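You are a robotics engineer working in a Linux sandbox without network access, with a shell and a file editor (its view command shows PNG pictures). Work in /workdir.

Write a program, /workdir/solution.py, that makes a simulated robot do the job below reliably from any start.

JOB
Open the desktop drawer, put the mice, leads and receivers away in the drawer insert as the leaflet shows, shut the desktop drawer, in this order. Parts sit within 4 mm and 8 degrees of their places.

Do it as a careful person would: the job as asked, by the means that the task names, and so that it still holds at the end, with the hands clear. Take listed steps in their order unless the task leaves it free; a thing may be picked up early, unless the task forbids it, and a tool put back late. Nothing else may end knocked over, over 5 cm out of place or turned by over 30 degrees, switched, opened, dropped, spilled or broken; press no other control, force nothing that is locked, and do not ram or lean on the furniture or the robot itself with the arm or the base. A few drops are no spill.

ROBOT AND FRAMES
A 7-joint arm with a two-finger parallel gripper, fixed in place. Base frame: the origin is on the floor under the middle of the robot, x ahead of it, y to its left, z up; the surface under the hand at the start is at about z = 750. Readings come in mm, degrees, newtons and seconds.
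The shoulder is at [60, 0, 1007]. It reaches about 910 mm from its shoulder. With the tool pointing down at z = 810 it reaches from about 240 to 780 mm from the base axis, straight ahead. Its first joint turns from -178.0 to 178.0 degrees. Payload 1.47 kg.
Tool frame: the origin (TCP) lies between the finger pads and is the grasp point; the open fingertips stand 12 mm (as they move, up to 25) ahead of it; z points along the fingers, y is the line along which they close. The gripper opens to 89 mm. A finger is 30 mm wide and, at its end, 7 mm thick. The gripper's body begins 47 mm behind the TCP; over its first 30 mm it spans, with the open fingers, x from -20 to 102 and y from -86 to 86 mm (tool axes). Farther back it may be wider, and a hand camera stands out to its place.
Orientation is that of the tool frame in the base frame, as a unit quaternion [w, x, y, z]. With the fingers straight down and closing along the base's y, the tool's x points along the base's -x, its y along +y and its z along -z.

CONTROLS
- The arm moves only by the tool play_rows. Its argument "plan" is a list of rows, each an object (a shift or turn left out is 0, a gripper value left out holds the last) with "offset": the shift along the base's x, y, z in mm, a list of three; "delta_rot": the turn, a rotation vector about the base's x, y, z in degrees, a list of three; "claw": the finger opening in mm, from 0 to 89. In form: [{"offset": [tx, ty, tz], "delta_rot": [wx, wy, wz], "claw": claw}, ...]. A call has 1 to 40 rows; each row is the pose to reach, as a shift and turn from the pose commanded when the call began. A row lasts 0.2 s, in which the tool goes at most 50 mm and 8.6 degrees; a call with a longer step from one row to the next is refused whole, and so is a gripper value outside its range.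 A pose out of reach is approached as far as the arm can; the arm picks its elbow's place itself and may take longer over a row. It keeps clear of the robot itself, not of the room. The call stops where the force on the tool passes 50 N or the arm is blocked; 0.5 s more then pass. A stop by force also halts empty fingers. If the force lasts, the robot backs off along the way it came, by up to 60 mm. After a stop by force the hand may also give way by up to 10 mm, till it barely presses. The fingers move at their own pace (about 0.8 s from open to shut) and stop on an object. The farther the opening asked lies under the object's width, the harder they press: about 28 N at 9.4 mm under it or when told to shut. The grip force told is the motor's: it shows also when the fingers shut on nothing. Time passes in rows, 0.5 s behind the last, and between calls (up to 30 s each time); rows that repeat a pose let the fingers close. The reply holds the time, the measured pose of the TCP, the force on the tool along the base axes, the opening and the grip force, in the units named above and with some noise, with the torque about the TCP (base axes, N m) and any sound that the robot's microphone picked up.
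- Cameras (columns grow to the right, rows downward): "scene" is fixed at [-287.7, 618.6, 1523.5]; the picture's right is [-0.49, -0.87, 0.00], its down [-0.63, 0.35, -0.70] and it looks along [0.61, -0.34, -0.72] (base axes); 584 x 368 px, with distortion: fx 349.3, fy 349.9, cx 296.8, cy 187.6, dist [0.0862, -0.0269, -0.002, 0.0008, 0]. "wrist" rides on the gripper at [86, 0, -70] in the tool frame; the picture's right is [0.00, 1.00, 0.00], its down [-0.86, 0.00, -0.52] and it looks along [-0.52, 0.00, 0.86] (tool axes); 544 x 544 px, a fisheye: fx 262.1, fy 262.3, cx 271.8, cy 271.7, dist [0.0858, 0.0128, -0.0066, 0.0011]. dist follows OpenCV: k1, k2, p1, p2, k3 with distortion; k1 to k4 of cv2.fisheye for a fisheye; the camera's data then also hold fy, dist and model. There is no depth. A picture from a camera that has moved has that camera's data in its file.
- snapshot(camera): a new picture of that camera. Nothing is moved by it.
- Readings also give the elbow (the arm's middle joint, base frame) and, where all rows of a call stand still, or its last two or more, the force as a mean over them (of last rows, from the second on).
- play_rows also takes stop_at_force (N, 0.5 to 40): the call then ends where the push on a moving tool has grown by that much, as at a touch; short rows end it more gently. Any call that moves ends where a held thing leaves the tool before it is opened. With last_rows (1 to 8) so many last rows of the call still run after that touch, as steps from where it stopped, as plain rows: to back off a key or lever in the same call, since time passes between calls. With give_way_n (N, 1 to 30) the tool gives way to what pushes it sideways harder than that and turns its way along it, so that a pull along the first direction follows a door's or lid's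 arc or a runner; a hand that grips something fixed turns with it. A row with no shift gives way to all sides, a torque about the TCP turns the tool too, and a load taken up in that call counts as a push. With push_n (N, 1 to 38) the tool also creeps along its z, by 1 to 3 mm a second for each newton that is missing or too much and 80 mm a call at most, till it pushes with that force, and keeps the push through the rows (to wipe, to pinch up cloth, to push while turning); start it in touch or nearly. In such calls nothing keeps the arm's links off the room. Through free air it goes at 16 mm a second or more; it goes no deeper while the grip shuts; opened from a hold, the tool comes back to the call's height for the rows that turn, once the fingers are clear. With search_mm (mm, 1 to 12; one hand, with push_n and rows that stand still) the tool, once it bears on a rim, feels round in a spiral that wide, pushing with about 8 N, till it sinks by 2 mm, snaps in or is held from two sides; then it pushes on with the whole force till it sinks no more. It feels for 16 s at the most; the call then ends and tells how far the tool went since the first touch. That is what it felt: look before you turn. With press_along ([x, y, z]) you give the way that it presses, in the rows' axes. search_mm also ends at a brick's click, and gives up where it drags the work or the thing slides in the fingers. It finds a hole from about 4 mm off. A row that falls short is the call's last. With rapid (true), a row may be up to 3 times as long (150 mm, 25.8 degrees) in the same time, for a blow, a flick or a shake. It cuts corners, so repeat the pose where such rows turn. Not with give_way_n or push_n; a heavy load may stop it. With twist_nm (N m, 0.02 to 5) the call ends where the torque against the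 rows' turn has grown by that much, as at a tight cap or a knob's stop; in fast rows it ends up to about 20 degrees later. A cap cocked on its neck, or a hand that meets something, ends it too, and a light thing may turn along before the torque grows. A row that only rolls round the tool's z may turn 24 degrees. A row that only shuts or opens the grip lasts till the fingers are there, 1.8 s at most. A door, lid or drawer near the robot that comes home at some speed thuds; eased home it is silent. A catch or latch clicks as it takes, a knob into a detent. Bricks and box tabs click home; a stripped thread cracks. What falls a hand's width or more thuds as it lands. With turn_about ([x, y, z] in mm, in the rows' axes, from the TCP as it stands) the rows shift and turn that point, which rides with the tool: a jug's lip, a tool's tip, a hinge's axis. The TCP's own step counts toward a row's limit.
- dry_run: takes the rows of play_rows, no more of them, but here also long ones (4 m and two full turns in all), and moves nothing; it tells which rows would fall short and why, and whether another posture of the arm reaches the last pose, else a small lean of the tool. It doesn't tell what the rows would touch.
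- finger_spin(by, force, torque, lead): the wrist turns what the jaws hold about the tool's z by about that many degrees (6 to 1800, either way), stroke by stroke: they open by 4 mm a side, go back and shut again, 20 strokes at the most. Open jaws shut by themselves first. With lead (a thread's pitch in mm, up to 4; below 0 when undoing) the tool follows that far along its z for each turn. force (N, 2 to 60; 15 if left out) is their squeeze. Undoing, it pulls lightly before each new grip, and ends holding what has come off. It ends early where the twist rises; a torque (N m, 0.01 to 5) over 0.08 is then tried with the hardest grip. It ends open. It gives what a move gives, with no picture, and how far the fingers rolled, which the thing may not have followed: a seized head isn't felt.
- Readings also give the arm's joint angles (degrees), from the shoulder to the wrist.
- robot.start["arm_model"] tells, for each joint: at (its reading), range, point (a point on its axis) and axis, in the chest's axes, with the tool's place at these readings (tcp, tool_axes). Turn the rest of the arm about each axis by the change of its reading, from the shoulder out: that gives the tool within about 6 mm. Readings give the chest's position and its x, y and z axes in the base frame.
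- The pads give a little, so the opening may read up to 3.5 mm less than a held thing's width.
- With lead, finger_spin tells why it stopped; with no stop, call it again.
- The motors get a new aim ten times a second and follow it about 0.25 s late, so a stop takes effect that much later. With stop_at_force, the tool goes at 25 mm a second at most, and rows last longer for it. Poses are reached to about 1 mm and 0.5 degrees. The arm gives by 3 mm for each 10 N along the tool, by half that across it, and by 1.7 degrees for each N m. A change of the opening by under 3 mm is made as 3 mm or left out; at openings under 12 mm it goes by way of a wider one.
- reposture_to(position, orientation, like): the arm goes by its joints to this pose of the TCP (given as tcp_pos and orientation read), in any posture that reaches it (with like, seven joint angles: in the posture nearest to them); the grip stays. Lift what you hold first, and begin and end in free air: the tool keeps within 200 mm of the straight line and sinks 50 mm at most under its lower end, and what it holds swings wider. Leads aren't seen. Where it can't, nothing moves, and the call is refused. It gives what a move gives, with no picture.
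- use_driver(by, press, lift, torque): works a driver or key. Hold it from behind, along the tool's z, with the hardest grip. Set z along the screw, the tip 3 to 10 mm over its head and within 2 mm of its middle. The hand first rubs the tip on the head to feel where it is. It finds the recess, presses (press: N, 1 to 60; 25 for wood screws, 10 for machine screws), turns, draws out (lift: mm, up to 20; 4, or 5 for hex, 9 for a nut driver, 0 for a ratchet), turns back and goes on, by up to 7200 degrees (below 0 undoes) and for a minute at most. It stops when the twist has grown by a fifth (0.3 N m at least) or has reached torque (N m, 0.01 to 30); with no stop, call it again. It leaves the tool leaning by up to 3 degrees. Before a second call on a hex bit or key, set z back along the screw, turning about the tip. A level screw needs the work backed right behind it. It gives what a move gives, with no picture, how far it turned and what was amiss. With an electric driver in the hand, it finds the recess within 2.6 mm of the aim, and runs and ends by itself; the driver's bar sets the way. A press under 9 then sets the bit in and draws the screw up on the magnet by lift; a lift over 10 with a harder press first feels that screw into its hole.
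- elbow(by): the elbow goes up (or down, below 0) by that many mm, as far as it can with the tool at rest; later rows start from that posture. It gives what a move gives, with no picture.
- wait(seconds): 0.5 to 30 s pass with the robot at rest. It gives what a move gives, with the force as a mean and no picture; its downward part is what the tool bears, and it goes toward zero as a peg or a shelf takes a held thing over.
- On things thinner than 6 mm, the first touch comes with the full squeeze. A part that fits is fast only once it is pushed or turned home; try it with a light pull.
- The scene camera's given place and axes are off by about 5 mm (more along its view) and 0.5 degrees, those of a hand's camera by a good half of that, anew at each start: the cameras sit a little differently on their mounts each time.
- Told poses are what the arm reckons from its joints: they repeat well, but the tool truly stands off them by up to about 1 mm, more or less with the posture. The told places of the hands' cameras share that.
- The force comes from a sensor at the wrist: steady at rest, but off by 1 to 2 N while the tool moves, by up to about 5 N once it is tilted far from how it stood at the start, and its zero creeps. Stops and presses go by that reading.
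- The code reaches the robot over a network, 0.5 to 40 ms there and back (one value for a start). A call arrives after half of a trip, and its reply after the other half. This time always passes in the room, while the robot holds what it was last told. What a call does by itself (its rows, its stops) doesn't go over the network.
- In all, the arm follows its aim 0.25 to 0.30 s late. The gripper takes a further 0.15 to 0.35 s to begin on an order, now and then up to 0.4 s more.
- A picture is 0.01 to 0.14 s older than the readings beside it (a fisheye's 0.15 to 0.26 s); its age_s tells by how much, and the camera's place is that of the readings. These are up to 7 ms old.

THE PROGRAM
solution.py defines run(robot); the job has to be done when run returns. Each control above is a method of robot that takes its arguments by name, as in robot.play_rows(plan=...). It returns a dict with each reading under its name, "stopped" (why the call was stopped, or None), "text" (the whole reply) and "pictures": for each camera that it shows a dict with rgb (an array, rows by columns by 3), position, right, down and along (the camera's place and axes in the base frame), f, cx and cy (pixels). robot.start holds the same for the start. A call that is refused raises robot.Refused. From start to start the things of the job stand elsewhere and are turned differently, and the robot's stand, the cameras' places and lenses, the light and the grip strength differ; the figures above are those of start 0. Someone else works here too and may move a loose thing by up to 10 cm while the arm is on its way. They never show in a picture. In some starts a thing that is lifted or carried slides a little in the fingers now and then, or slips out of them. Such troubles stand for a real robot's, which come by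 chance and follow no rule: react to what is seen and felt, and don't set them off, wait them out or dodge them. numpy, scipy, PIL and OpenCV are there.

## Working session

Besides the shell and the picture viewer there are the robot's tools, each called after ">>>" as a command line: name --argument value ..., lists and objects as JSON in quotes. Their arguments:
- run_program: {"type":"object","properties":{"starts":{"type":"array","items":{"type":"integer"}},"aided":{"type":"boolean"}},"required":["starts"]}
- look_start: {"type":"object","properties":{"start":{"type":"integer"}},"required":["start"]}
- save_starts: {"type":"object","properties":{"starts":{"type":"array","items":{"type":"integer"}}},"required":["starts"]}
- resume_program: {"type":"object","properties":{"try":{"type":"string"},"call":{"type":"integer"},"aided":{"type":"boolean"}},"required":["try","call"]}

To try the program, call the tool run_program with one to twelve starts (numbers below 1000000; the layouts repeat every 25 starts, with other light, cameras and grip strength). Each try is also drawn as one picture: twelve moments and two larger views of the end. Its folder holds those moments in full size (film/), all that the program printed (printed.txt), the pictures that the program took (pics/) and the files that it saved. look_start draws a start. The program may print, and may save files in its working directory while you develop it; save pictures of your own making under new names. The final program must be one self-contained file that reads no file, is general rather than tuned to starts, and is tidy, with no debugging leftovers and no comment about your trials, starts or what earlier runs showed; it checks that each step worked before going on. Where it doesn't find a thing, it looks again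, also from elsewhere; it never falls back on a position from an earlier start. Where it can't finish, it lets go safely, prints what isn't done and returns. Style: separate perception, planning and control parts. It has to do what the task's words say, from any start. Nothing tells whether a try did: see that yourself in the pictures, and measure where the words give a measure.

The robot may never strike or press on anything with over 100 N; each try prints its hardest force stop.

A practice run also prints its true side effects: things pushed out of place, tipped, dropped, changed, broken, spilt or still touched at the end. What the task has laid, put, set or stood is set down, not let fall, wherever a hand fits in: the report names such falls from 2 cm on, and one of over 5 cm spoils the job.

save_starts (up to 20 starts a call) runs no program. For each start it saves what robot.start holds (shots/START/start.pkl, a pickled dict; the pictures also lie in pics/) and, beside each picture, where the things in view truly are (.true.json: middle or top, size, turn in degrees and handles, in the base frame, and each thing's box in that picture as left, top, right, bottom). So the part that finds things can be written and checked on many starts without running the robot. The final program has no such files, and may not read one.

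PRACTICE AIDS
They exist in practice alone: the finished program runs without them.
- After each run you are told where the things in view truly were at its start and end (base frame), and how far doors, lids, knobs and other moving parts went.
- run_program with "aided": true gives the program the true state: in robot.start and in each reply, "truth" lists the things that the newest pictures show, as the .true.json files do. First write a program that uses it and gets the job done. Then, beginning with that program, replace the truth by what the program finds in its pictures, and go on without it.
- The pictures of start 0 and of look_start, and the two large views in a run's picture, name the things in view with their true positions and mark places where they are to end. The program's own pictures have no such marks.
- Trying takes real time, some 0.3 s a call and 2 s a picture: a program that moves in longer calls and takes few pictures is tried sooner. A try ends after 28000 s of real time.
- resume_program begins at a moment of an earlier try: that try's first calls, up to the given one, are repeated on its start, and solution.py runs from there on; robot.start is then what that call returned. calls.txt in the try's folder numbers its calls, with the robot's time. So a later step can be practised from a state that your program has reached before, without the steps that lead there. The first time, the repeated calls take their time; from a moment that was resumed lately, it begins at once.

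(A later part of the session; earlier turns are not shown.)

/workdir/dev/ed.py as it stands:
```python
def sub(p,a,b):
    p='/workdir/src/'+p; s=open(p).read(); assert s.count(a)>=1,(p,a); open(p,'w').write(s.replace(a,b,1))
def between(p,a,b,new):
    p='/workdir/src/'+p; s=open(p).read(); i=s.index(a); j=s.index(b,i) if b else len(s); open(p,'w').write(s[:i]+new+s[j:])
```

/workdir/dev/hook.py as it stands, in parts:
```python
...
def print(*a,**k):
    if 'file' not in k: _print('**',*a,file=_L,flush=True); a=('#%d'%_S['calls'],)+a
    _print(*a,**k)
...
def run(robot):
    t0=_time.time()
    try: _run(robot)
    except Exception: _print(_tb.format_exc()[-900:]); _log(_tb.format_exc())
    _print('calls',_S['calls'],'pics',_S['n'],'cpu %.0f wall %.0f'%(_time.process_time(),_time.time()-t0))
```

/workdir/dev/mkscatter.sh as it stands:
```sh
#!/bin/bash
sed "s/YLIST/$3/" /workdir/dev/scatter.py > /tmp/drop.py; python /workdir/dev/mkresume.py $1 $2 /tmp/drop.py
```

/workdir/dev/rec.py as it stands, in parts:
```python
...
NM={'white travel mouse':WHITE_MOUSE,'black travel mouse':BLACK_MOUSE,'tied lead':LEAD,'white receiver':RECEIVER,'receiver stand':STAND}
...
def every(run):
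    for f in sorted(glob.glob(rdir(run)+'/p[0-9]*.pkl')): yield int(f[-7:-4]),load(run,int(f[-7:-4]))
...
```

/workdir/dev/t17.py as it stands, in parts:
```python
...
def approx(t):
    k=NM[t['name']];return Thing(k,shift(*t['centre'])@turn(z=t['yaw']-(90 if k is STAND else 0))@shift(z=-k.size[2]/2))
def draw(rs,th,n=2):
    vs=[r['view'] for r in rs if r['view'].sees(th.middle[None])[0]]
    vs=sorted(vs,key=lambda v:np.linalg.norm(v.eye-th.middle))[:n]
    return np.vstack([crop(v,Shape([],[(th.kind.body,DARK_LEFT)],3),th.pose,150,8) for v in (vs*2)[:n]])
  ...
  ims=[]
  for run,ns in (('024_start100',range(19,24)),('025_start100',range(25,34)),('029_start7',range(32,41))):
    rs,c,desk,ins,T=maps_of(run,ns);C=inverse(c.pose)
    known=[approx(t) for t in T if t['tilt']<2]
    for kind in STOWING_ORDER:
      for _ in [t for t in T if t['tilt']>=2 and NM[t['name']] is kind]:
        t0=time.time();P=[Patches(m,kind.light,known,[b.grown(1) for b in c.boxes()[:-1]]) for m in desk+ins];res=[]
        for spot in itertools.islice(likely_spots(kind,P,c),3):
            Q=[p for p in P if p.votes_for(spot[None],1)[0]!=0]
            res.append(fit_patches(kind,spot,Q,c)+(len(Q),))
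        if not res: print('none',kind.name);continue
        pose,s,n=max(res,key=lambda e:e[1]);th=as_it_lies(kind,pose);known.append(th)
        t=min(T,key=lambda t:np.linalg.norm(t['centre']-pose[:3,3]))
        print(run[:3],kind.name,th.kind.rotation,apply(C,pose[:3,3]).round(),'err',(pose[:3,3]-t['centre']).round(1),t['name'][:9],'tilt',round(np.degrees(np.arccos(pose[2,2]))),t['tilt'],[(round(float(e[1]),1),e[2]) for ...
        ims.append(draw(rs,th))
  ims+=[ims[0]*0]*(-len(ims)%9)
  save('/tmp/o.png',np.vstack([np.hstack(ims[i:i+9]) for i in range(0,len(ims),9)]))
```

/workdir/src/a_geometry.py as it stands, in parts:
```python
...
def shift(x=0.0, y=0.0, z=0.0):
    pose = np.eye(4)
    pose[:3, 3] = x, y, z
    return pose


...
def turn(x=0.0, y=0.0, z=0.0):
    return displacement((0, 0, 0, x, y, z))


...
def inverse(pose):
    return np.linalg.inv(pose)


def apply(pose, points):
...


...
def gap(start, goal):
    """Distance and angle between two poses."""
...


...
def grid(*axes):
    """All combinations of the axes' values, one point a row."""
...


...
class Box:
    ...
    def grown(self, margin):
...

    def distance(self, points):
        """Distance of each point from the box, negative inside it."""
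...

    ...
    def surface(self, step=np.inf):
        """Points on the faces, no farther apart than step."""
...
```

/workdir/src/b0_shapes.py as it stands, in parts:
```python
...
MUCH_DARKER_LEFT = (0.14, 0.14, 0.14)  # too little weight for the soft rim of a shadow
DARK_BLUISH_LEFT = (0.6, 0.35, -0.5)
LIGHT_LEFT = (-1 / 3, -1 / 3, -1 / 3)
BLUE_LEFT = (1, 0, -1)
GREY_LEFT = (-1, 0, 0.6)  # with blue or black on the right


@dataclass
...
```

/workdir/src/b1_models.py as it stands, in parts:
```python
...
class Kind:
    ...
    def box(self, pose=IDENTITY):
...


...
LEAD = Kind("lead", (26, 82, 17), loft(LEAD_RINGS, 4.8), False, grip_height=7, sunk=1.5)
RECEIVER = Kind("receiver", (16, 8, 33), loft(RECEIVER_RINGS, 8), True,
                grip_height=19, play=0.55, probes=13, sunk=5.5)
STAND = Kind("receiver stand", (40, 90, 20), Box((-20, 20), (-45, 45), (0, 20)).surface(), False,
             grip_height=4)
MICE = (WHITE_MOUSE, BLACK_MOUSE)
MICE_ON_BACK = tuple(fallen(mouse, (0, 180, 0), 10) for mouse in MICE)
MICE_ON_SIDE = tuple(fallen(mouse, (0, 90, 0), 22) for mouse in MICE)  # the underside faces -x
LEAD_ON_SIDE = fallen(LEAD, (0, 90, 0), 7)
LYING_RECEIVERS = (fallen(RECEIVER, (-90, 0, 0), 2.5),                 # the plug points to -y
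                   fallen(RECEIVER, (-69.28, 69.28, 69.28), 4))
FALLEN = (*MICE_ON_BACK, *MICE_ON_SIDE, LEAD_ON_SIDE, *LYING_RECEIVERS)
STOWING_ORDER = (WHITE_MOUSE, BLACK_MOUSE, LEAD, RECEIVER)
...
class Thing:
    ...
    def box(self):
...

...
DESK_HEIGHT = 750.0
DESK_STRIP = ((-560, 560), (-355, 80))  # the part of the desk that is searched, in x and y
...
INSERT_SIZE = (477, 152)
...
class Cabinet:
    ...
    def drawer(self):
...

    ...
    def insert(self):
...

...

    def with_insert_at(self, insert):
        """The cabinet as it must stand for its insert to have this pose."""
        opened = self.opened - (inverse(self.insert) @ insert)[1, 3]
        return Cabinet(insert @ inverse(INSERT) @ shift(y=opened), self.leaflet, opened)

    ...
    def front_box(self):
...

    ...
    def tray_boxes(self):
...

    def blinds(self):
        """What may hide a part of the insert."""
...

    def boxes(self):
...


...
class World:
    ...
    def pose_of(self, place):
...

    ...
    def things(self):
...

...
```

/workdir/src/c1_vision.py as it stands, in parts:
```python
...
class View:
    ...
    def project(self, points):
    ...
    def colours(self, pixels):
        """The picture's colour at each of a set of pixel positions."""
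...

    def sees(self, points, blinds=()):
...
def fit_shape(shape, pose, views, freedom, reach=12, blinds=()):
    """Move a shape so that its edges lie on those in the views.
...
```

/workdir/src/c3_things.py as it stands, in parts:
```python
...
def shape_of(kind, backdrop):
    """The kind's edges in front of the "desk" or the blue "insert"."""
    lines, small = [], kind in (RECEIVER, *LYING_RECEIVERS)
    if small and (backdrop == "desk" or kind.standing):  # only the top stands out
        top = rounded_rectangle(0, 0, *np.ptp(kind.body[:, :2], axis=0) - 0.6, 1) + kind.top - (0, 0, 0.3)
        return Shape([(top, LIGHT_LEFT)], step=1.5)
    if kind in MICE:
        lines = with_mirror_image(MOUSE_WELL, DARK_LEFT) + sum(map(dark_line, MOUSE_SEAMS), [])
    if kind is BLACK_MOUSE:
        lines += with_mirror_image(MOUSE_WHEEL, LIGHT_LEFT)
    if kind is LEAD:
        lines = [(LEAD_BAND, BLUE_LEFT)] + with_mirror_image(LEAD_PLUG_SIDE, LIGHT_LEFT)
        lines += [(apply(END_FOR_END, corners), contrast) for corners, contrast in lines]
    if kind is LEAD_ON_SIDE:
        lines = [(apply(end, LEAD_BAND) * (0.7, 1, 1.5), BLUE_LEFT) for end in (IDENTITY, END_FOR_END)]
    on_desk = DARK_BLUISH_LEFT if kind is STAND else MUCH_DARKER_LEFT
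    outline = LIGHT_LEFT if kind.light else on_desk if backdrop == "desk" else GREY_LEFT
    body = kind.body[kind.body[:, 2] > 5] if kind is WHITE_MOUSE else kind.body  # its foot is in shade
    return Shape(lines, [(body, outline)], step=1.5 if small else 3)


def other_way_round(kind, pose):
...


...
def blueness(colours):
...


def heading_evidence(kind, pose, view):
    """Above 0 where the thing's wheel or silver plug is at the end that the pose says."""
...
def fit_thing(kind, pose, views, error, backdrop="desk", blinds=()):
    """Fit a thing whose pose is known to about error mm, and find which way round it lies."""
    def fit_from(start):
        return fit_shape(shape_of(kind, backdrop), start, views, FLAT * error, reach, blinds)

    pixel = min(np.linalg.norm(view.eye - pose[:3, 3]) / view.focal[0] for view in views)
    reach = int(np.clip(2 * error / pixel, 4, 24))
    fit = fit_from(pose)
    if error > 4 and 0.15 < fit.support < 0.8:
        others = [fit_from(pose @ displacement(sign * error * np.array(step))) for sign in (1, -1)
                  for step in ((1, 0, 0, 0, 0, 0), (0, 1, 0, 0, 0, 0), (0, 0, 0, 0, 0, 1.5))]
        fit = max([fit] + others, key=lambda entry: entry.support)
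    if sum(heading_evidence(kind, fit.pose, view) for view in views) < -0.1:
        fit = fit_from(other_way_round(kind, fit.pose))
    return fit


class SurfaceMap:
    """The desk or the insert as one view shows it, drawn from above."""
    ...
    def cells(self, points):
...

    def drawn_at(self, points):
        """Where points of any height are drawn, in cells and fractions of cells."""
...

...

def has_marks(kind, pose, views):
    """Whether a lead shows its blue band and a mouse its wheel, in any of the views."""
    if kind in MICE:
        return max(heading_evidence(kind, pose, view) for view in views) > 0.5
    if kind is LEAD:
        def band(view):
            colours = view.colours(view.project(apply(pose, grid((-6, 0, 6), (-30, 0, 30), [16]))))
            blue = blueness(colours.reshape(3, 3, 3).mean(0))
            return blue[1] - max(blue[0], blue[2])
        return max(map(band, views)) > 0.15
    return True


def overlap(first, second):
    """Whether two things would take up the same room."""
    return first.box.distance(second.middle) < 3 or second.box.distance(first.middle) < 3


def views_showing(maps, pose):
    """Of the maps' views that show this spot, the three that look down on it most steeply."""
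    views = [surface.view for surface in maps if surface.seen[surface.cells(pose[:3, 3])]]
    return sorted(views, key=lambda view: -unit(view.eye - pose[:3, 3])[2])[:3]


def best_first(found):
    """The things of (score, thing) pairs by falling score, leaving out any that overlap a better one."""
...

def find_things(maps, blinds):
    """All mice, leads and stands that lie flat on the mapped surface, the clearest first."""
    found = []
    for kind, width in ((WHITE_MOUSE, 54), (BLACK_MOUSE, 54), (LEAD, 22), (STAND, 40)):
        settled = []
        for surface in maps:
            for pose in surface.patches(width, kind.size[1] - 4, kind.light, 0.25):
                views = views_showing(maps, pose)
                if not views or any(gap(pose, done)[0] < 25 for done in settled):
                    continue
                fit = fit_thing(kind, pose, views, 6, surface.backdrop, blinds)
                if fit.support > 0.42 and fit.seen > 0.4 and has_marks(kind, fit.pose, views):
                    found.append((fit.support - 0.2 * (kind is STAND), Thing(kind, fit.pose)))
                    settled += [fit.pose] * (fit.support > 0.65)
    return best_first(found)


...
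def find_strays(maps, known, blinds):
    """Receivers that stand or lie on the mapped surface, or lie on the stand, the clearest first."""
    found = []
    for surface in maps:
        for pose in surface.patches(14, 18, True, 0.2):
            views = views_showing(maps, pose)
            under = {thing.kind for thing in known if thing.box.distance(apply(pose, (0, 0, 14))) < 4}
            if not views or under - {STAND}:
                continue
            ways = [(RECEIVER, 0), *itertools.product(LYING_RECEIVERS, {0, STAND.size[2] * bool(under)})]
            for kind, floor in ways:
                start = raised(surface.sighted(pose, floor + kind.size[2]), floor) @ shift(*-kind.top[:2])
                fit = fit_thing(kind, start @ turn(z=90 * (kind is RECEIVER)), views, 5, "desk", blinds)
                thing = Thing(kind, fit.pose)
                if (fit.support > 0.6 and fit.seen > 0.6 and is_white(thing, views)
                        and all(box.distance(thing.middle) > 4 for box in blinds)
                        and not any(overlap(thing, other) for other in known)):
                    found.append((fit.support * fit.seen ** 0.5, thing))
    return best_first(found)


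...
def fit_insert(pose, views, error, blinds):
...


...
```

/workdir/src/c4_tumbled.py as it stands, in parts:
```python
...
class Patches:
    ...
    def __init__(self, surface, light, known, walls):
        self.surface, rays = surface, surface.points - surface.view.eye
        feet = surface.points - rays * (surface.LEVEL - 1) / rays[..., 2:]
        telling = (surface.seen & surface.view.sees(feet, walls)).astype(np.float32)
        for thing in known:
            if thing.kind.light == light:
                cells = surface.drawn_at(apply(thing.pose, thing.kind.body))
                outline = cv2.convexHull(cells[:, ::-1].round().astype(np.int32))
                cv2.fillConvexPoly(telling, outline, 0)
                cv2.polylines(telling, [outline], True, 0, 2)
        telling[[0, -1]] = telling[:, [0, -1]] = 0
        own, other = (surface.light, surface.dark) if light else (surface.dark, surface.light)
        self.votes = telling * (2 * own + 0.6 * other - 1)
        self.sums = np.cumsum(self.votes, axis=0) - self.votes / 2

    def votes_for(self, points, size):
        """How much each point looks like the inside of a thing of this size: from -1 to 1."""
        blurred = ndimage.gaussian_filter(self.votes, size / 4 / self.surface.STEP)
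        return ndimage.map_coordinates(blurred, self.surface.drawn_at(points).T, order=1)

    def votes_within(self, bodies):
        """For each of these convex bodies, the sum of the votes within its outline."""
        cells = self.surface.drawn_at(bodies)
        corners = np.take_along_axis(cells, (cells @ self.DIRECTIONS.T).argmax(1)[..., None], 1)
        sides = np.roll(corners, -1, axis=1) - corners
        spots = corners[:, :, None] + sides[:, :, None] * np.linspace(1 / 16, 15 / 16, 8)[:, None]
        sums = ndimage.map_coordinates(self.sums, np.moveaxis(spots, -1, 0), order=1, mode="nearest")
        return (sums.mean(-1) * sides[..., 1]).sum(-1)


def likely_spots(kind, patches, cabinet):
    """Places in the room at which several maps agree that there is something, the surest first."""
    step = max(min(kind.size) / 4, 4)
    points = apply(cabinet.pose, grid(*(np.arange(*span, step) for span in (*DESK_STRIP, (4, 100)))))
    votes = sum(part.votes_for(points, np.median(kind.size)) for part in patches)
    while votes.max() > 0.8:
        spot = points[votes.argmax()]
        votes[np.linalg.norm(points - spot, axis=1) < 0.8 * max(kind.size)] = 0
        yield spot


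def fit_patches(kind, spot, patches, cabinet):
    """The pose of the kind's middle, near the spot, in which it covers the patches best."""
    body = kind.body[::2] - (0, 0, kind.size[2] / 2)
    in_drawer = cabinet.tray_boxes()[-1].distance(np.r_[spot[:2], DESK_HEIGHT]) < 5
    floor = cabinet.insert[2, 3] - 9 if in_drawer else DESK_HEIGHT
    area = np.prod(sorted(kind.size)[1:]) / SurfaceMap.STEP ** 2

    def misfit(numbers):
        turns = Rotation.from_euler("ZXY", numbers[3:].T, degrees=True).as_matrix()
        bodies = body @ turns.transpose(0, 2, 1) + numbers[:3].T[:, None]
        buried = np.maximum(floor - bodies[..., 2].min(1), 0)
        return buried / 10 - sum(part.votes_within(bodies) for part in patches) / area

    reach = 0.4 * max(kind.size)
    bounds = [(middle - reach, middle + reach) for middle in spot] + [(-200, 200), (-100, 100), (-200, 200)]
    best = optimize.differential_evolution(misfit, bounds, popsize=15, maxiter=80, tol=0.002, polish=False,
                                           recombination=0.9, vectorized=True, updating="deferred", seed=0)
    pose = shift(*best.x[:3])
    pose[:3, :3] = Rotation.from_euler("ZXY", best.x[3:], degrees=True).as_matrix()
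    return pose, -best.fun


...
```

View /tmp/o.png

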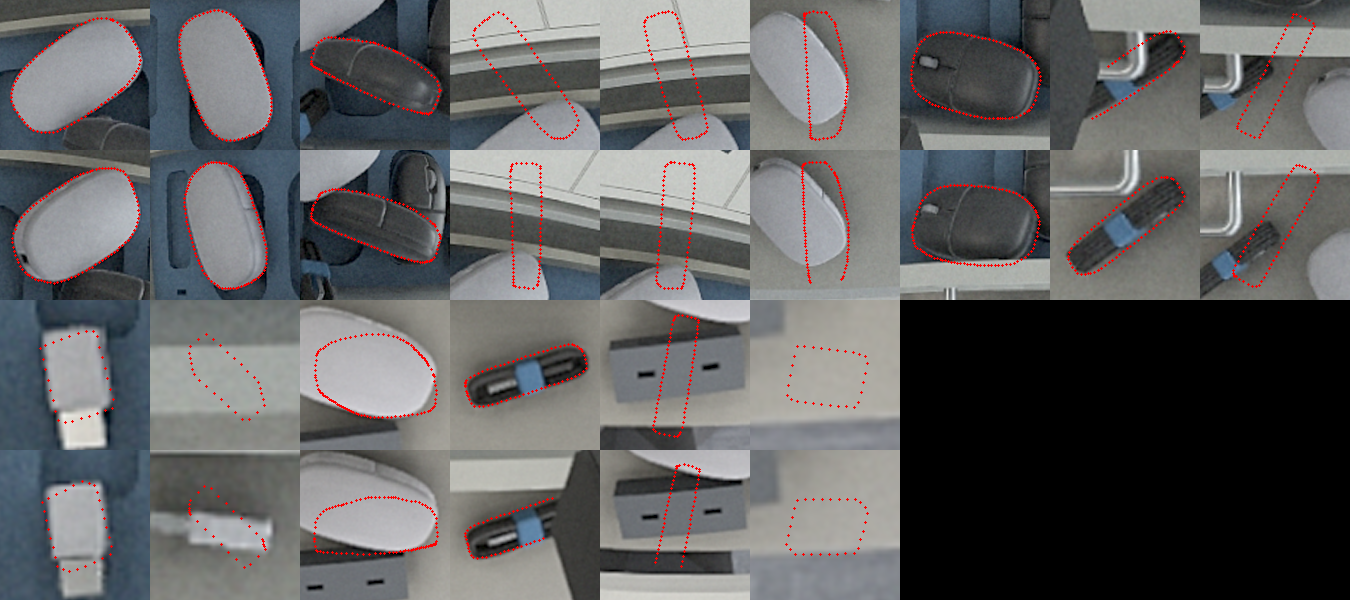

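```bash
cd /workdir; cat > /tmp/e.py <<'EOF'
import sys; sys.path.insert(0,'/workdir/dev')
from ed import *
sub('b0_shapes.py','''GREY_LEFT = (-1, 0, 0.6)  # with blue or black on the right
''','''GREY_LEFT = (-1, 0, 0.6)  # with blue or black on the right
BLACK_LEFT = (-0.3, 0, 0.7)  # with blue or something light on the right
''')
sub('c3_things.py','''    on_desk = DARK_BLUISH_LEFT if kind is STAND else MUCH_DARKER_LEFT
    outline = LIGHT_LEFT if kind.light else on_desk if backdrop == "desk" else GREY_LEFT
''','''    dark = {"desk": MUCH_DARKER_LEFT, "insert": GREY_LEFT, "anything": BLACK_LEFT}[backdrop]
    outline = LIGHT_LEFT if kind.light else DARK_BLUISH_LEFT if kind is STAND else dark
''')
sub('c3_things.py','''in front of the "desk" or the blue "insert".''','''in front of the "desk", the blue "insert" or "anything".''')
between('c4_tumbled.py','        telling[[0, -1]]','    def votes_for','''        light_share = np.minimum(2 * surface.light, 1) if surface.backdrop == "desk" else surface.light
        own, other = (light_share, surface.dark) if light else (surface.dark, light_share)
        self.votes = telling * (2 * own + 0.6 * other - 1)

''')
between('c4_tumbled.py','        cells = self.surface.drawn_at(bodies)','def likely_spots','''        cells = self.surface.drawn_at(bodies)
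        middles = cells.mean(1, keepdims=True)
        corners = np.take_along_axis(cells - middles, (cells @ self.DIRECTIONS.T).argmax(1)[..., None], 1)
        sides = np.roll(corners, -1, axis=1) - corners
        areas = (corners[..., 0] * sides[..., 1] - corners[..., 1] * sides[..., 0]) / 2
        along, outward = grid((1 / 6, 1 / 2, 5 / 6), np.sqrt(np.arange(0.1, 1, 0.2))).T[:, :, None, None, None]
        spots = (middles + outward * (corners + along * sides)).astype(np.float32)
        votes = cv2.remap(self.votes, spots[..., ::-1].reshape(len(spots), -1, 2).copy(), None, cv2.INTER_LINEAR)
        return (votes.mean(0).reshape(areas.shape) * areas).sum(1)


''')
between('c4_tumbled.py','def fit_patches',None,'''def fit_patches(kind, spot, patches, cabinet):
    """The pose near the spot, rolled by less than 50 degrees, in which the kind covers the patches best."""
    body = kind.body[::2] - (0, 0, kind.size[2] / 2)
    in_drawer = cabinet.tray_boxes()[-1].distance(np.r_[spot[:2], DESK_HEIGHT]) < 5
    floor = cabinet.insert[2, 3] - 9 if in_drawer else DESK_HEIGHT
    area = np.prod(sorted(kind.size)[1:]) / SurfaceMap.STEP ** 2

    def misfit(numbers):
        turns = Rotation.from_euler("ZXY", numbers[3:].T, degrees=True).as_matrix()
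        bodies = body @ turns.transpose(0, 2, 1) + numbers[:3].T[:, None]
        buried = np.maximum(floor - bodies[..., 2].min(1), 0)
        return buried / 10 - sum(part.votes_within(bodies) for part in patches) / area

    reach = 0.4 * max(kind.size)
    bounds = [(middle - reach, middle + reach) for middle in spot] + [(-200, 200), (-75, 75), (-50, 50)]
    best = optimize.differential_evolution(misfit, bounds, popsize=12, maxiter=80, tol=0.005, polish=False,
                                           recombination=0.9, vectorized=True, updating="deferred", seed=0)
    yaw, pitch, roll = best.x[3:]
    return shift(*best.x[:3]) @ turn(z=yaw) @ turn(x=pitch) @ turn(y=roll) @ shift(z=-kind.size[2] / 2), -best.fun
''')
EOF
python /tmp/e.py; cd dev; python - <<'EOF'
s=open('t17.py').read()
i=s.index("        for spot in itertools");j=s.index("        ims.append")
s=s[:i]+'''        for spot in itertools.islice(likely_spots(kind,P,c),2):
            Q=[p for p in P if p.votes_for(spot[None],1)[0]!=0]
            bl=c.boxes()[:-1]+[k.box.grown(-4) for k in known if k.kind is STAND]
            vs=sorted({id(p.surface.view):p.surface.view for p in Q}.values(),key=lambda v:np.linalg.norm(v.eye-spot))[:4]
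            for way in [k for k in (kind,*FALLEN) if kind in (k,k.standing)]:
                if way is RECEIVER: continue
                pose,s=fit_patches(way,spot,Q,c)
                fits=[fit_shape(shape_of(way,'anything'),p,vs,(3,3,3,6,8,4),6,bl) for p in (pose,other_way_round(way,pose))]
                f=max(fits,key=lambda f:f.support)
                res.append((Thing(way,f.pose),s,f.support,f.seen,Thing(way,pose),has_marks(way,f.pose,vs)))
        if not res: print('none',kind.name);continue
        top=max(e[1] for e in res);res=[e for e in res if e[1]>.6*top]
        th=max(res,key=lambda e:e[2]*e[1])[0];known.append(th)
        t=min(T,key=lambda t:np.linalg.norm(t['centre']-th.middle))
        print(run[:3],kind.name,apply(C,th.middle).round(),t['name'][:9],t['tilt'],'%.1fs'%(time.time()-t0))
        for e in res:
            if np.linalg.norm(e[0].middle-th.middle)<40:print('   ','*' if e[0] is th else ' ',e[0].kind.rotation[1],'reg %.2f sup %.2f seen %.2f'%e[1:4],e[5],(e[4].middle-t['centre']).round(),(e[0].middle-t['centre']).round(),'tilt',[round(np.degrees(np.arccos((x.pose@turn(*x.kind.rotation))[2,2]))) for x in (e[4],e[0])])
'''+s[j:]
open('t17.py','w').write(s)
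EOF
python t17.py
```

```text
024 white mouse [ 20. -37.  40.] white tra 168 4.2s
      0 reg 4.95 sup 0.57 seen 1.00 False [ 0. -3. 11.] [-0. -2. 10.] tilt [16, 13]
    * 180 reg 4.98 sup 0.92 seen 1.00 True [ 1. -0.  1.] [-0.  0. -1.] tilt [168, 169]
      90 reg 4.72 sup 0.91 seen 1.00 True [-1. -5. 11.] [-1. -0. -1.] tilt [41, 163]
024 white mouse [-127.  -64.   33.] white tra 179 2.8s
      0 reg 4.57 sup 0.55 seen 1.00 False [-0.  1.  9.] [-0.  0.  8.] tilt [1, 2]
    * 180 reg 4.57 sup 0.94 seen 1.00 True [-1. -1.  0.] [-0.  1. -1.] tilt [177, 180]
      90 reg 4.16 sup 0.86 seen 1.00 True [-1. -1.  7.] [ 0. -1. -2.] tilt [140, 173]
024 black mouse [ 64. -92.  49.] black tra 94 2.9s
      0 reg 1.53 sup 0.35 seen 1.00 True [-2. -5.  5.] [-4. -3.  4.] tilt [51, 47]
      180 reg 1.63 sup 0.34 seen 1.00 True [ 1. -4. -8.] [-2. -7. -8.] tilt [130, 119]
    * 90 reg 2.00 sup 0.47 seen 1.00 True [ 0.  0. -0.] [ 1. -3. -3.] tilt [94, 95]
024 lead [149. -56.  36.] black tra 0 3.9s
    * 0 reg 0.83 sup 0.44 seen 1.00 True [31. -0.  6.] [34. -1.  2.] tilt [18, 23]
      90 reg 0.81 sup 0.43 seen 1.00 True [34.  1. -2.] [33. -1. -0.] tilt [127, 32]
024 lead [ 188. -140.   36.] tied lead 180 4.2s
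    * 0 reg 0.64 sup 0.50 seen 0.65 True [-27. -41.   8.] [-24. -42.   1.] tilt [30, 37]
      90 reg 0.63 sup 0.44 seen 0.69 True [-27. -42.   7.] [-26. -40.   4.] tilt [67, 110]
025 white mouse [ 129. -246.   21.] white tra 177 4.6s
      0 reg 4.07 sup 0.31 seen 0.88 False [ 6. -8. 21.] [ 2. -5. 17.] tilt [31, 17]
    * 180 reg 4.18 sup 0.52 seen 0.91 True [10. -9. 11.] [ 4. -1.  5.] tilt [151, 162]
      90 reg 4.15 sup 0.31 seen 0.90 True [14. -6. 15.] [11. -3. 12.] tilt [137, 151]
025 black mouse [  60. -115.   48.] black tra 18 6.2s
    * 0 reg 5.72 sup 0.62 seen 0.98 True [ 1. -3.  0.] [ 2. -1. -2.] tilt [16, 18]
      180 reg 5.75 sup 0.56 seen 0.95 True [  0.  -5. -12.] [  1.  -5. -11.] tilt [162, 159]
      90 reg 5.48 sup 0.57 seen 0.97 True [ 4. -0. -0.] [ 5. -1. -3.] tilt [41, 36]
025 lead [  25. -224.   11.] tied lead 90 5.7s
    * 0 reg 4.30 sup 0.58 seen 0.71 True [ 1.  0. -2.] [ 1.  1. -2.] tilt [6, 24]
      90 reg 4.27 sup 0.55 seen 0.72 True [ 0.  0. -0.] [ 1.  3. -4.] tilt [41, 111]
025 lead [-98. -88.  35.] white tra 0 6.0s
      0 reg 0.68 sup 0.38 seen 1.00 True [ 11. -27.  -1.] [ 14. -30.  -3.] tilt [12, 9]
    * 90 reg 0.67 sup 0.40 seen 1.00 True [ 12. -28.  -1.] [ 14. -29.   1.] tilt [123, 129]
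025 receiver [-201. -100.   30.] white rec 90 4.4s
    * 0 reg 4.21 sup 0.90 seen 1.00 True [-0. -2.  1.] [ 8.  9. -1.] tilt [94, 90]
      69.28 reg 3.93 sup 0.71 seen 1.00 True [-1. -2.  2.] [8. 9. 2.] tilt [103, 85]
025 receiver [ 142. -200.   82.] white tra 177 3.9s
      0 reg 4.13 sup 0.08 seen 0.67 True [44. 24. 65.] [49. 22. 73.] tilt [26, 153]
    * 69.28 reg 4.12 sup 0.08 seen 0.67 True [44. 22. 65.] [46. 22. 66.] tilt [24, 28]
029 white mouse [-112. -243.   30.] white tra 176 5.4s
      0 reg 4.02 sup 0.44 seen 0.90 True [-3. -8. 16.] [-4. -1. 15.] tilt [44, 33]
      180 reg 3.95 sup 0.62 seen 0.90 True [ 5. -9. 13.] [ 4. -1. 14.] tilt [139, 146]
    * 90 reg 4.00 sup 0.67 seen 0.91 True [ 4. -7. 16.] [-3. -3. 14.] tilt [134, 34]
029 lead [ 213. -225.    8.] tied lead 180 4.8s
    * 0 reg 5.46 sup 0.79 seen 0.91 True [1. 2. 1.] [1. 0. 0.] tilt [6, 3]
      90 reg 5.34 sup 0.72 seen 0.92 True [2. 4. 4.] [ 1.  1. -0.] tilt [60, 74]
029 lead [-134. -125.   80.] tied lead 40 5.0s
    * 0 reg 1.61 sup 0.74 seen 0.99 True [ 4.  3. -7.] [0. 0. 1.] tilt [43, 40]
      90 reg 1.49 sup 0.64 seen 1.00 True [ 2.  4. -8.] [ 0. -1. -1.] tilt [112, 69]
029 receiver [ -60. -341.   23.] receiver  0 3.7s
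      0 reg 3.24 sup 0.14 seen 1.00 True [ 35. -64.   2.] [ 30. -70.   3.] tilt [50, 59]
    * 69.28 reg 3.21 sup 0.31 seen 1.00 True [ 33. -64.   4.] [ 21. -65.  13.] tilt [60, 111]
      69.28 reg 3.29 sup 0.25 seen 1.00 True [ 62. -73.  25.] [ 53. -82.  14.] tilt [79, 85]
```

View /tmp/o.png

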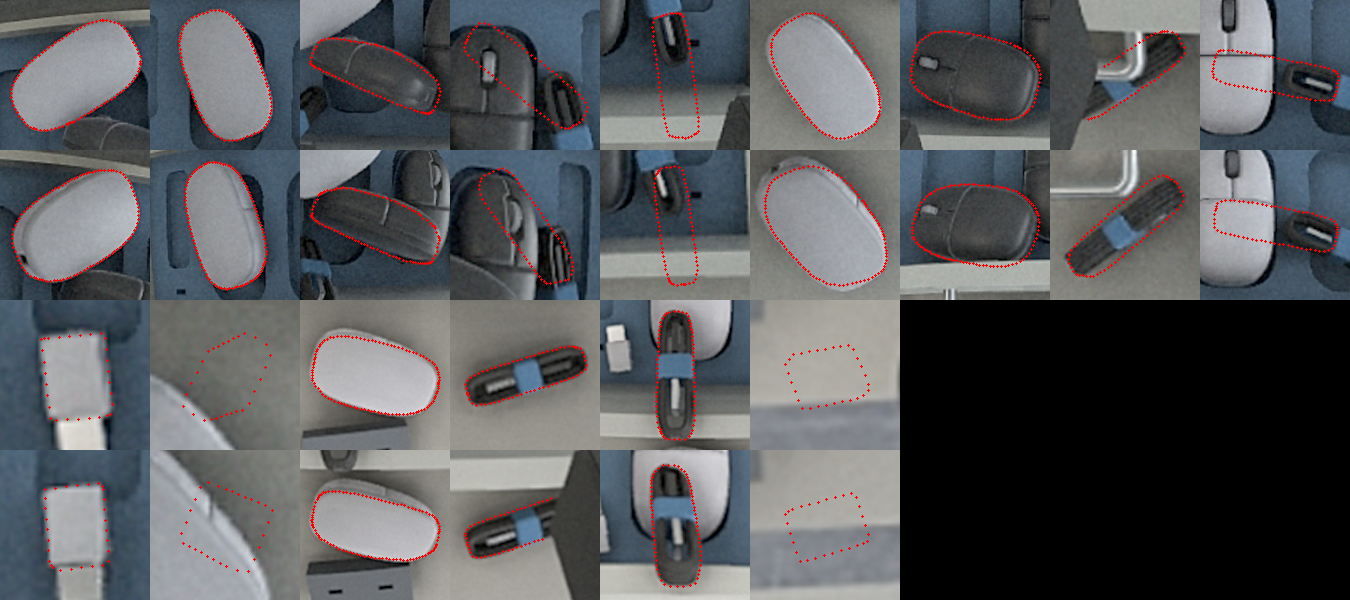

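```bash
cd /workdir; cat > src/c4_tumbled.py <<'EOF'


# ---- Things that have fallen on or against something, and may lie at any angle

WAYS_TO_LIE = {**{mouse: (mouse, back, side) for mouse, back, side in zip(MICE, MICE_ON_BACK, MICE_ON_SIDE)},
               LEAD: (LEAD,), RECEIVER: LYING_RECEIVERS}
COMPASS = np.array([(np.cos(angle), np.sin(angle)) for angle in np.radians(np.arange(0, 360, 15))])


class Patches:
    """A map's votes on where a thing of some kind may be: from -1 to 1, and 0 where it can't tell."""

    def __init__(self, surface, kind, known, walls):
        self.surface, rays = surface, surface.points - surface.view.eye
        feet = surface.points - rays * (surface.LEVEL - 1) / rays[..., 2:]
        telling = (surface.seen & surface.view.sees(feet, walls)).astype(np.float32)
        for thing in known:
            if thing.kind.light == kind.light:
                cells = surface.drawn_at(apply(thing.pose, thing.kind.body))
                outline = cv2.convexHull(cells[:, ::-1].round().astype(np.int32))
                cv2.fillConvexPoly(telling, outline, 0)
                cv2.polylines(telling, [outline], True, 0, 2)
        light, dark = np.minimum(2 * surface.light, 1), surface.dark
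        own, other = (light, dark) if kind.light else (dark, light)
        if kind is LEAD:  # its band parts it in two
            own = cv2.morphologyEx(own * telling, cv2.MORPH_CLOSE,
                                   cv2.getStructuringElement(cv2.MORPH_ELLIPSE, (15, 15)))
        self.votes = (telling * np.maximum(2 * own - 1, 0.5 * other - 1)).astype(np.float32)
        self.blurred = ndimage.gaussian_filter(self.votes, np.median(kind.size) / 4 / surface.STEP)

    def votes_for(self, points):
        return ndimage.map_coordinates(self.blurred, self.surface.drawn_at(points).T, order=1)

    def votes_within(self, bodies):
        """For each of these convex bodies, the sum of the votes within its outline."""
        cells = self.surface.drawn_at(bodies)
        middles = cells.mean(1, keepdims=True)
        corners = np.take_along_axis(cells - middles, (cells @ COMPASS.T).argmax(1)[..., None], 1)
        sides = np.roll(corners, -1, axis=1) - corners
        areas = (corners[..., 0] * sides[..., 1] - corners[..., 1] * sides[..., 0]) / 2
        spots = np.array([middles + outward * (corners + along * sides) for along in (1 / 6, 1 / 2, 5 / 6)
                          for outward in np.sqrt(np.arange(0.1, 1, 0.2))], np.float32)
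        votes = cv2.remap(self.votes.T, spots.reshape(len(spots), -1, 2), None, cv2.INTER_LINEAR)
        return (votes.mean(0).reshape(areas.shape) * areas).sum(1)


def likely_spots(kind, patches, cabinet):
    """Points in the room at which several maps agree that there is something, the surest first."""
    step = max(min(kind.size) / 4, 4)
    points = apply(cabinet.pose, grid(*(np.arange(*span, step) for span in (*DESK_STRIP, (4, 100)))))
    votes = sum(part.votes_for(points) for part in patches)
    while votes.max() > 0.6:
        spot = points[votes.argmax()]
        votes[np.linalg.norm(points - spot, axis=1) < 0.6 * max(kind.size)] = 0
        yield spot


def fit_patches(kind, spot, patches, cabinet):
    """The pose near the spot in which the kind covers the patches best, and how well it does."""
    body = kind.body[::2] - (0, 0, kind.size[2] / 2)
    floor = cabinet.insert[2, 3] - 9 if cabinet.contains(spot) else DESK_HEIGHT
    area = np.prod(sorted(kind.size)[1:]) / SurfaceMap.STEP ** 2

    def misfit(numbers):
        turns = Rotation.from_euler("ZXY", numbers[3:].T, degrees=True).as_matrix()
        bodies = body @ turns.transpose(0, 2, 1) + numbers[:3].T[:, None]
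        buried = np.maximum(floor - bodies[..., 2].min(1), 0)
        return buried / 10 - sum(part.votes_within(bodies) for part in patches) / area

    reach = 0.4 * max(kind.size)
    bounds = [(middle - reach, middle + reach) for middle in spot] + [(-200, 200), (-75, 75), (-45, 45)]
    best = optimize.differential_evolution(misfit, bounds, popsize=12, maxiter=80, tol=0.005, polish=False,
                                           recombination=0.9, vectorized=True, updating="deferred", seed=0)
    yaw, pitch, roll = best.x[3:]
    middle = shift(*best.x[:3]) @ turn(z=yaw) @ turn(x=pitch) @ turn(y=roll)
    return middle @ shift(z=-kind.size[2] / 2), -best.fun


def find_tumbled(kind, maps, known, cabinet):
    """Things of this kind, other than the known ones, however they lie; the clearest first."""
    walls = cabinet.boxes()[:-1]
    patches = [Patches(surface, kind, known, [wall.grown(1) for wall in walls]) for surface in maps]
    found = []
    for spot in itertools.islice(likely_spots(kind, patches, cabinet), 3):
        telling = [part for part in patches if abs(part.votes_for(spot[None])[0]) > 0.02]
        views = sorted({part.surface.view for part in telling},
                       key=lambda view: np.linalg.norm(view.eye - spot))[:4]
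        for way in WAYS_TO_LIE[kind]:
            pose, cover = fit_patches(way, spot, telling, cabinet)
            for start in (pose, other_way_round(way, pose)):
                fit = fit_shape(shape_of(way, "anything"), start, views, (3, 3, 3, 6, 4, 4), 6, walls)
                thing = Thing(way, fit.pose)
                if fit.support > 0.42 and cover > 0.8 and not any(overlap(thing, other) for other in known):
                    found.append((fit.support * cover * (1 + 0.1 * fit.pose[2, 2]), thing))
    return best_first(found)
EOF
cat > /tmp/e.py <<'EOF'
import sys; sys.path.insert(0,'/workdir/dev')
from ed import *
sub('b1_models.py','''    def with_insert_at(''','''    def contains(self, point):
        """Whether the point is in or over the drawer."""
        return bool((np.abs(apply(inverse(self.insert), point)[:2]) < np.divide(INSERT_SIZE, 2) + 5).all())

    def with_insert_at(''')
between('c3_things.py','def find_things','        settled = []','''def find_things(maps, kinds, blinds):
    """All things of these kinds that lie flat on the desk, the clearest first."""
    found = []
    for kind in kinds:
        width = np.ptp(kind.body[:, 0])
''')
sub('c3_things.py','surface.patches(width, kind.size[1] - 4','surface.patches(width - (width > 50) * 2, kind.size[1] - 4')
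sub('c3_things.py','fit_thing(kind, pose, views, 6, surface.backdrop, blinds)','fit_thing(kind, pose, views, 6, "desk", blinds)')
sub('c3_things.py','width - (width > 50) * 2,','width,')
sub('c3_things.py','width = np.ptp(kind.body[:, 0])','width = np.ptp(kind.body[:, 0]) - 1')
sub('c3_things.py','''    if sum(heading_evidence(kind, fit.pose, view) for view in views) < -0.1:''','''    if kind in MICE_ON_SIDE:
        return max(fit, fit_from(other_way_round(kind, fit.pose)), key=lambda entry: entry.support)
    if sum(heading_evidence(kind, fit.pose, view) for view in views) < -0.1:''')
EOF
python /tmp/e.py; cd dev; python - <<'EOF'
s=open('t17.py').read()
i=s.index("    known=[approx");j=s.index("  ims+=[")
s=s[:i]+'''    known=[approx(t) for t in T if t['tilt']<2]
    def show(th,tag):
        t=min(T,key=lambda t:np.linalg.norm(t['centre']-th.middle));known.append(th);ims.append(draw(rs,th))
        print(run[:3],tag,th.kind.name,th.kind.rotation[1],apply(C,th.middle).round(),t['name'][:9],(th.middle-t['centre']).round(),'tilt',round(np.degrees(np.arccos((th.pose@turn(*th.kind.rotation))[2,2]))),t['tilt'])
    for th in find_things(desk,(*MICE,LEAD,*MICE_ON_BACK,*MICE_ON_SIDE,LEAD_ON_SIDE),c.boxes()):
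        if not any(overlap(th,k) for k in known): show(th,'flat')
    for kind in STOWING_ORDER:
      n=lambda: sum(NM[t['name']] is kind for t in T)-sum(k.kind.name==kind.name for k in known)
      if kind is RECEIVER:
        for m,b in ((desk,c.boxes()),(ins,c.blinds())):
          for th in find_strays(m,known,b)[:n()]: show(th,'stray')
      for m in (ins,desk+ins):
        while n():
          t0=time.time();r=find_tumbled(kind,m,known,c)
          if not r: print('none',kind.name,len(m));break
          show(r[0],'%.0fs'%(time.time()-t0))
'''+s[j:]
s=s.replace("('029_start7',range(32,41))","('029_start7',range(32,41)),('023_start100',range(20,29))")
open('t17.py','w').write(s)
EOF
grep PIC ../runs/023_start100/log.txt | sed -n '19,30p' | cut -c1-70;  python t17.py
```

```text
#97 PIC 19 wrist<look_at<reach_for<carry_out<carry_out<stow_next cpu 1
#112 PIC 20 wrist<views_from<check_drawer<survey<survey<do cpu 16
#115 PIC 21 wrist<views_from<check_drawer<survey<survey<do cpu 16
#119 PIC 22 wrist<views_from<survey<survey<do<run cpu 20
#123 PIC 23 wrist<views_from<survey<survey<do<run cpu 20
#126 PIC 24 wrist<views_from<survey<survey<do<run cpu 20
#130 PIC 25 wrist<look_at<reach_for<carry_out<carry_out<stow_next cpu 
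#133 PIC 26 wrist<check_unmoved<take<carry_out<carry_out<stow_next cpu
#139 PIC 27 wrist<put_into<carry_out<carry_out<stow_next<do cpu 27
#144 PIC 28 wrist<carry_out<carry_out<stow_next<do<run cpu 27
#148 PIC 29 wrist<look_at<reach_for<carry_out<carry_out<stow_next cpu 
#157 PIC 30 wrist<put_into<carry_out<carry_out<stow_next<do cpu 27
024 flat lead 90 [243. -22.  13.] tied lead [ 99.   3. -22.] tilt 90 180
024 flat lead 90 [ -11. -367.   13.] white rec [  80. -181.  -12.] tilt 90 0
024 4s white mouse 180 [ 20. -37.  40.] white tra [-0.  0. -1.] tilt 168 168
024 3s white mouse 180 [-127.  -64.   33.] white tra [-0.  1. -1.] tilt 180 179
024 6s black mouse 90 [ 63. -91.  51.] black tra [ 0. -2. -1.] tilt 94 94
025 flat white mouse 180 [ 126. -247.   16.] white tra [1. 1. 0.] tilt 180 177
025 flat lead 90 [  25. -223.   13.] tied lead [1. 1. 0.] tilt 90 90
025 flat lead 90 [243. -21.  13.] black tra [124. -43. -21.] tilt 90 0
025 flat lead 90 [-464. -365.   13.] receiver  [-220.  125.    3.] tilt 90 0
025 5s black mouse 0 [  60. -115.   48.] black tra [ 2. -1. -2.] tilt 18 18
025 3s lead 0 [-53. -99.  31.] tied lead [ 1. -0. -1.] tilt 11 171
none lead 9
none lead 18
025 stray receiver 69.28 [ 186. -186.    8.] white rec [-0.  0.  0.] tilt 90 90
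025 stray receiver 0 [-200. -113.   31.] white rec [ 0. -1.  0.] tilt 90 90
029 flat white mouse 180 [-113. -237.   16.] white tra [-0.  2.  0.] tilt 180 176
029 flat lead 0 [ 213. -225.    8.] tied lead [1. 0. 0.] tilt 0 180
029 flat lead 90 [   0. -365.   13.] receiver  [  47. -125.    3.] tilt 90 0
029 flat lead 90 [-150. -366.   13.] receiver  [-60. -20.   3.] tilt 90 0
029 flat lead 90 [244. -21.  13.] white rec [113.  37. -30.] tilt 90 0
none lead 9
none lead 18
029 stray receiver 0 [-179. -119.   31.] white rec [1. 1. 0.] tilt 90 90
023 flat lead 90 [-163.    9.   13.] tied lead [ 72.  24. -16.] tilt 90 0
023 flat lead 90 [15. 11. 13.] black tra [ 44.  82. -21.] tilt 90 0
023 flat lead 90 [-61.  10.  13.] white tra [ 49.  75. -21.] tilt 90 0
023 flat lead 90 [-108.   10.   13.] white tra [ 74.  47. -21.] tilt 90 0
023 flat lead 90 [245. -19.  13.] tied lead [ 59.  -7. -16.] tilt 90 0
023 flat lead 90 [ 192. -366.   13.] white rec [-125. -204.  -22.] tilt 90 90
none lead 9
none lead 18
023 stray receiver 69.28 [ 135. -134.   35.] white rec [ 1. -0.  0.] tilt 90 90
```

View /tmp/o.png

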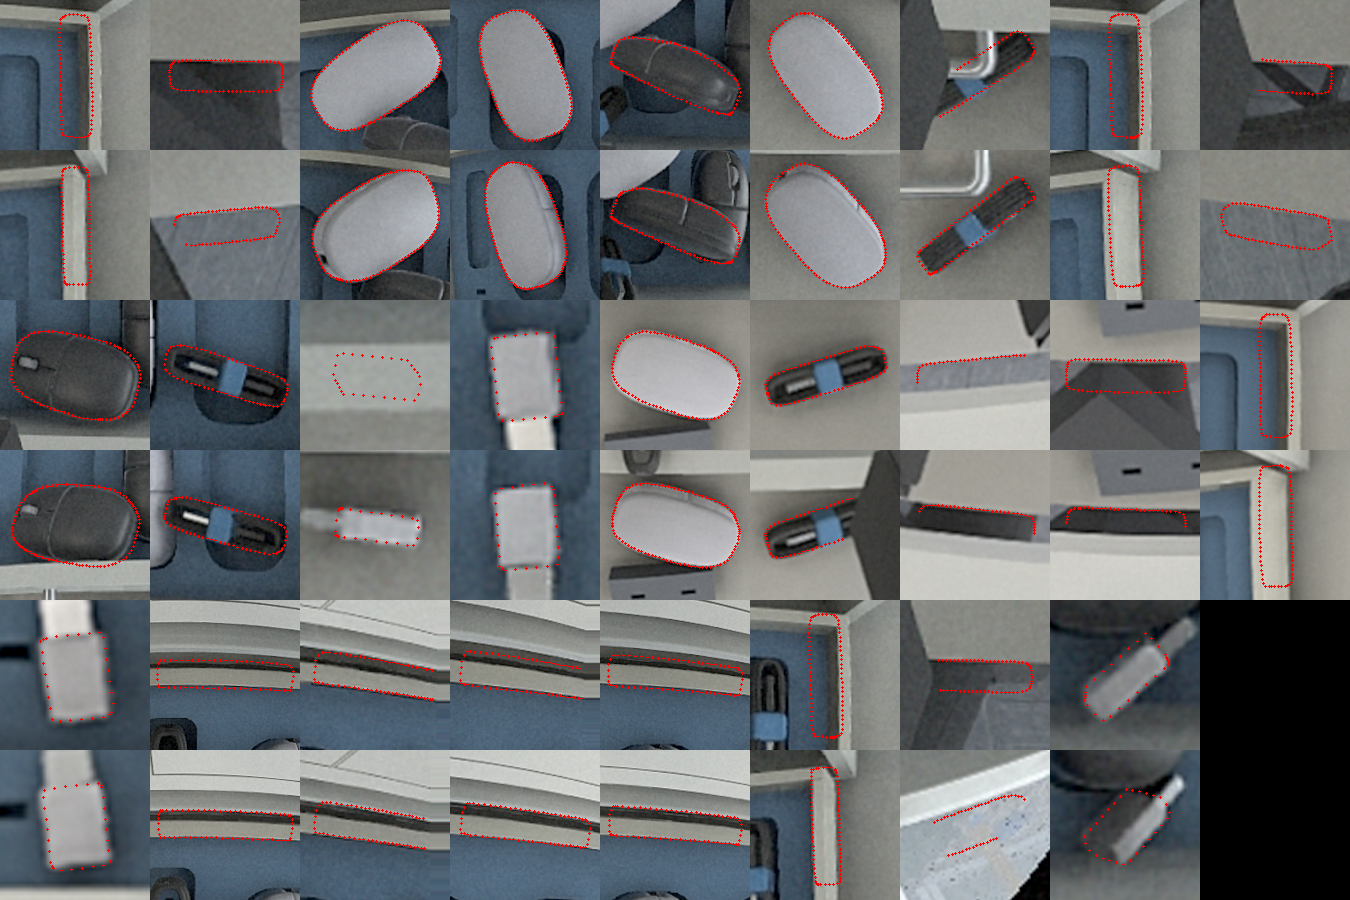

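```bash
cd /workdir; cat > /tmp/e.py <<'EOF'
import sys; sys.path.insert(0,'/workdir/dev')
from ed import *
between('c3_things.py','def has_marks','def overlap','''def has_marks(kind, pose, views):
    """Whether a mouse shows its wheel, and a lead its blue band and its plug, in any of the views."""
    def band(view):
        points = grid((-4, 0, 4), (-30, 0, 30), [kind.size[2] - 1])
        blue = blueness(view.colours(view.project(apply(pose, points))).reshape(3, 3, 3).mean(0))
        return blue[1] - max(blue[0], blue[2])

    if kind in (*MICE, LEAD) and max(heading_evidence(kind, pose, view) for view in views) < 0.4:
        return False
    return kind.name != LEAD.name or max(map(band, views)) > 0.15


''')
between('c3_things.py','''                if fit.support > 0.42 and fit.seen > 0.4''','    return best_first(found)','''                thing = Thing(kind, fit.pose)
                if (fit.support > (0.55 if kind.standing else 0.42) and fit.seen > 0.4
                        and has_marks(kind, fit.pose, views) and is_outside(thing, blinds)):
                    found.append((fit.support - 0.2 * (kind is STAND), thing))
                    settled += [fit.pose] * (fit.support > 0.65)
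''')
sub('c3_things.py','''                        and all(box.distance(thing.middle) > 4 for box in blinds)
                        and not any(overlap(thing, other) for other in known)):''','''                        and is_outside(thing, blinds) and not any(overlap(thing, other) for other in known)):''')
sub('c3_things.py','''def views_showing(''','''def is_outside(thing, boxes):
    return all(box.distance(thing.middle) > 3 for box in boxes)


def views_showing(''')
sub('c4_tumbled.py','''                if fit.support > 0.42 and cover > 0.8 and not any(overlap(thing, other) for other in known):''',
'''                if (fit.support > 0.42 and cover > 0.8 and is_outside(thing, walls)
                        and not any(overlap(thing, other) for other in known)):''')
EOF
python /tmp/e.py; cd dev; sed -i "s/,('023_start100',range(20,29))//" t17.py; python t17.py | grep -v "stray\|mouse"; cat > t18.py <<'EOF'
# marks of true upright things in the survey views and in the drawer checks
from rec import *
from collections import defaultdict
S=defaultdict(list)
for d in sorted(glob.glob('/workdir/runs/030*')):
    run=os.path.basename(d);rs=dict(every(run));c=rs[6]['world'].cabinet
    maps=[SurfaceMap(rs[n]['view'],c.pose,DESK_STRIP,'desk',c.boxes()) for n in (2,3,4,5)]
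    for t in {tuple(t.middle.round()):t for n in (2,3,4,5) for t in rs[n]['things']}.values():
        if t.kind in (*MICE,LEAD):
            vs=views_showing(maps,t.pose);f=fit_thing(t.kind,t.pose,vs,3)
            S['desk '+t.kind.name].append((max(heading_evidence(t.kind,f.pose,v) for v in vs),f.support))
    ns=[n for n,r in rs.items() if 'check_drawer' in r['who']]
    for a,b in zip(ns[::2],ns[1::2]):
        W=rs[b]['world'];vs=[rs[a]['view'],rs[b]['view']]
        bl=[W.cabinet.front_box()]+[t.box.grown(3) for t in W.things()];f=fit_insert(W.cabinet.insert,vs,4,bl)
        S['insert %d'%sum(p.filled for p in W.places)].append((f.seen,np.linalg.norm(f.pose[:2,3]-W.cabinet.insert[:2,3])))
        for p in W.places:
            if p.filled:
                f=fit_thing(p.kind,W.pose_of(p),vs,3,'insert',[W.cabinet.front_box()])
                S['seated '+p.kind.name].append((max(heading_evidence(p.kind,f.pose,v) for v in vs),f.support,*gap(f.pose,W.pose_of(p))))
for k in sorted(S): print(k,len(S[k]),'min',np.min(S[k],0),'med',np.median(S[k],0),'max',np.max(S[k],0))
EOF
python t18.py
```

```text
024 2s lead 0 [175. -93.  35.] tied lead [ 0.  0. -0.] tilt 1 180
024 2s lead 0 [   2. -130.   65.] tied lead [ 0. -1. -2.] tilt 61 63
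025 flat lead 90 [  25. -223.   13.] tied lead [1. 1. 0.] tilt 90 90
025 3s lead 0 [-53. -99.  31.] tied lead [ 1. -0. -1.] tilt 11 171
029 flat lead 0 [ 213. -225.    8.] tied lead [1. 0. 0.] tilt 0 180
none lead 9
none lead 18Traceback (most recent call last):
  File "/workdir/dev/t18.py", line 6, in <module>
    run=os.path.basename(d);rs=dict(every(run));c=rs[6]['world'].cabinet
                                                  ~~~~~^^^^^^^^^
KeyError: 'world'
```

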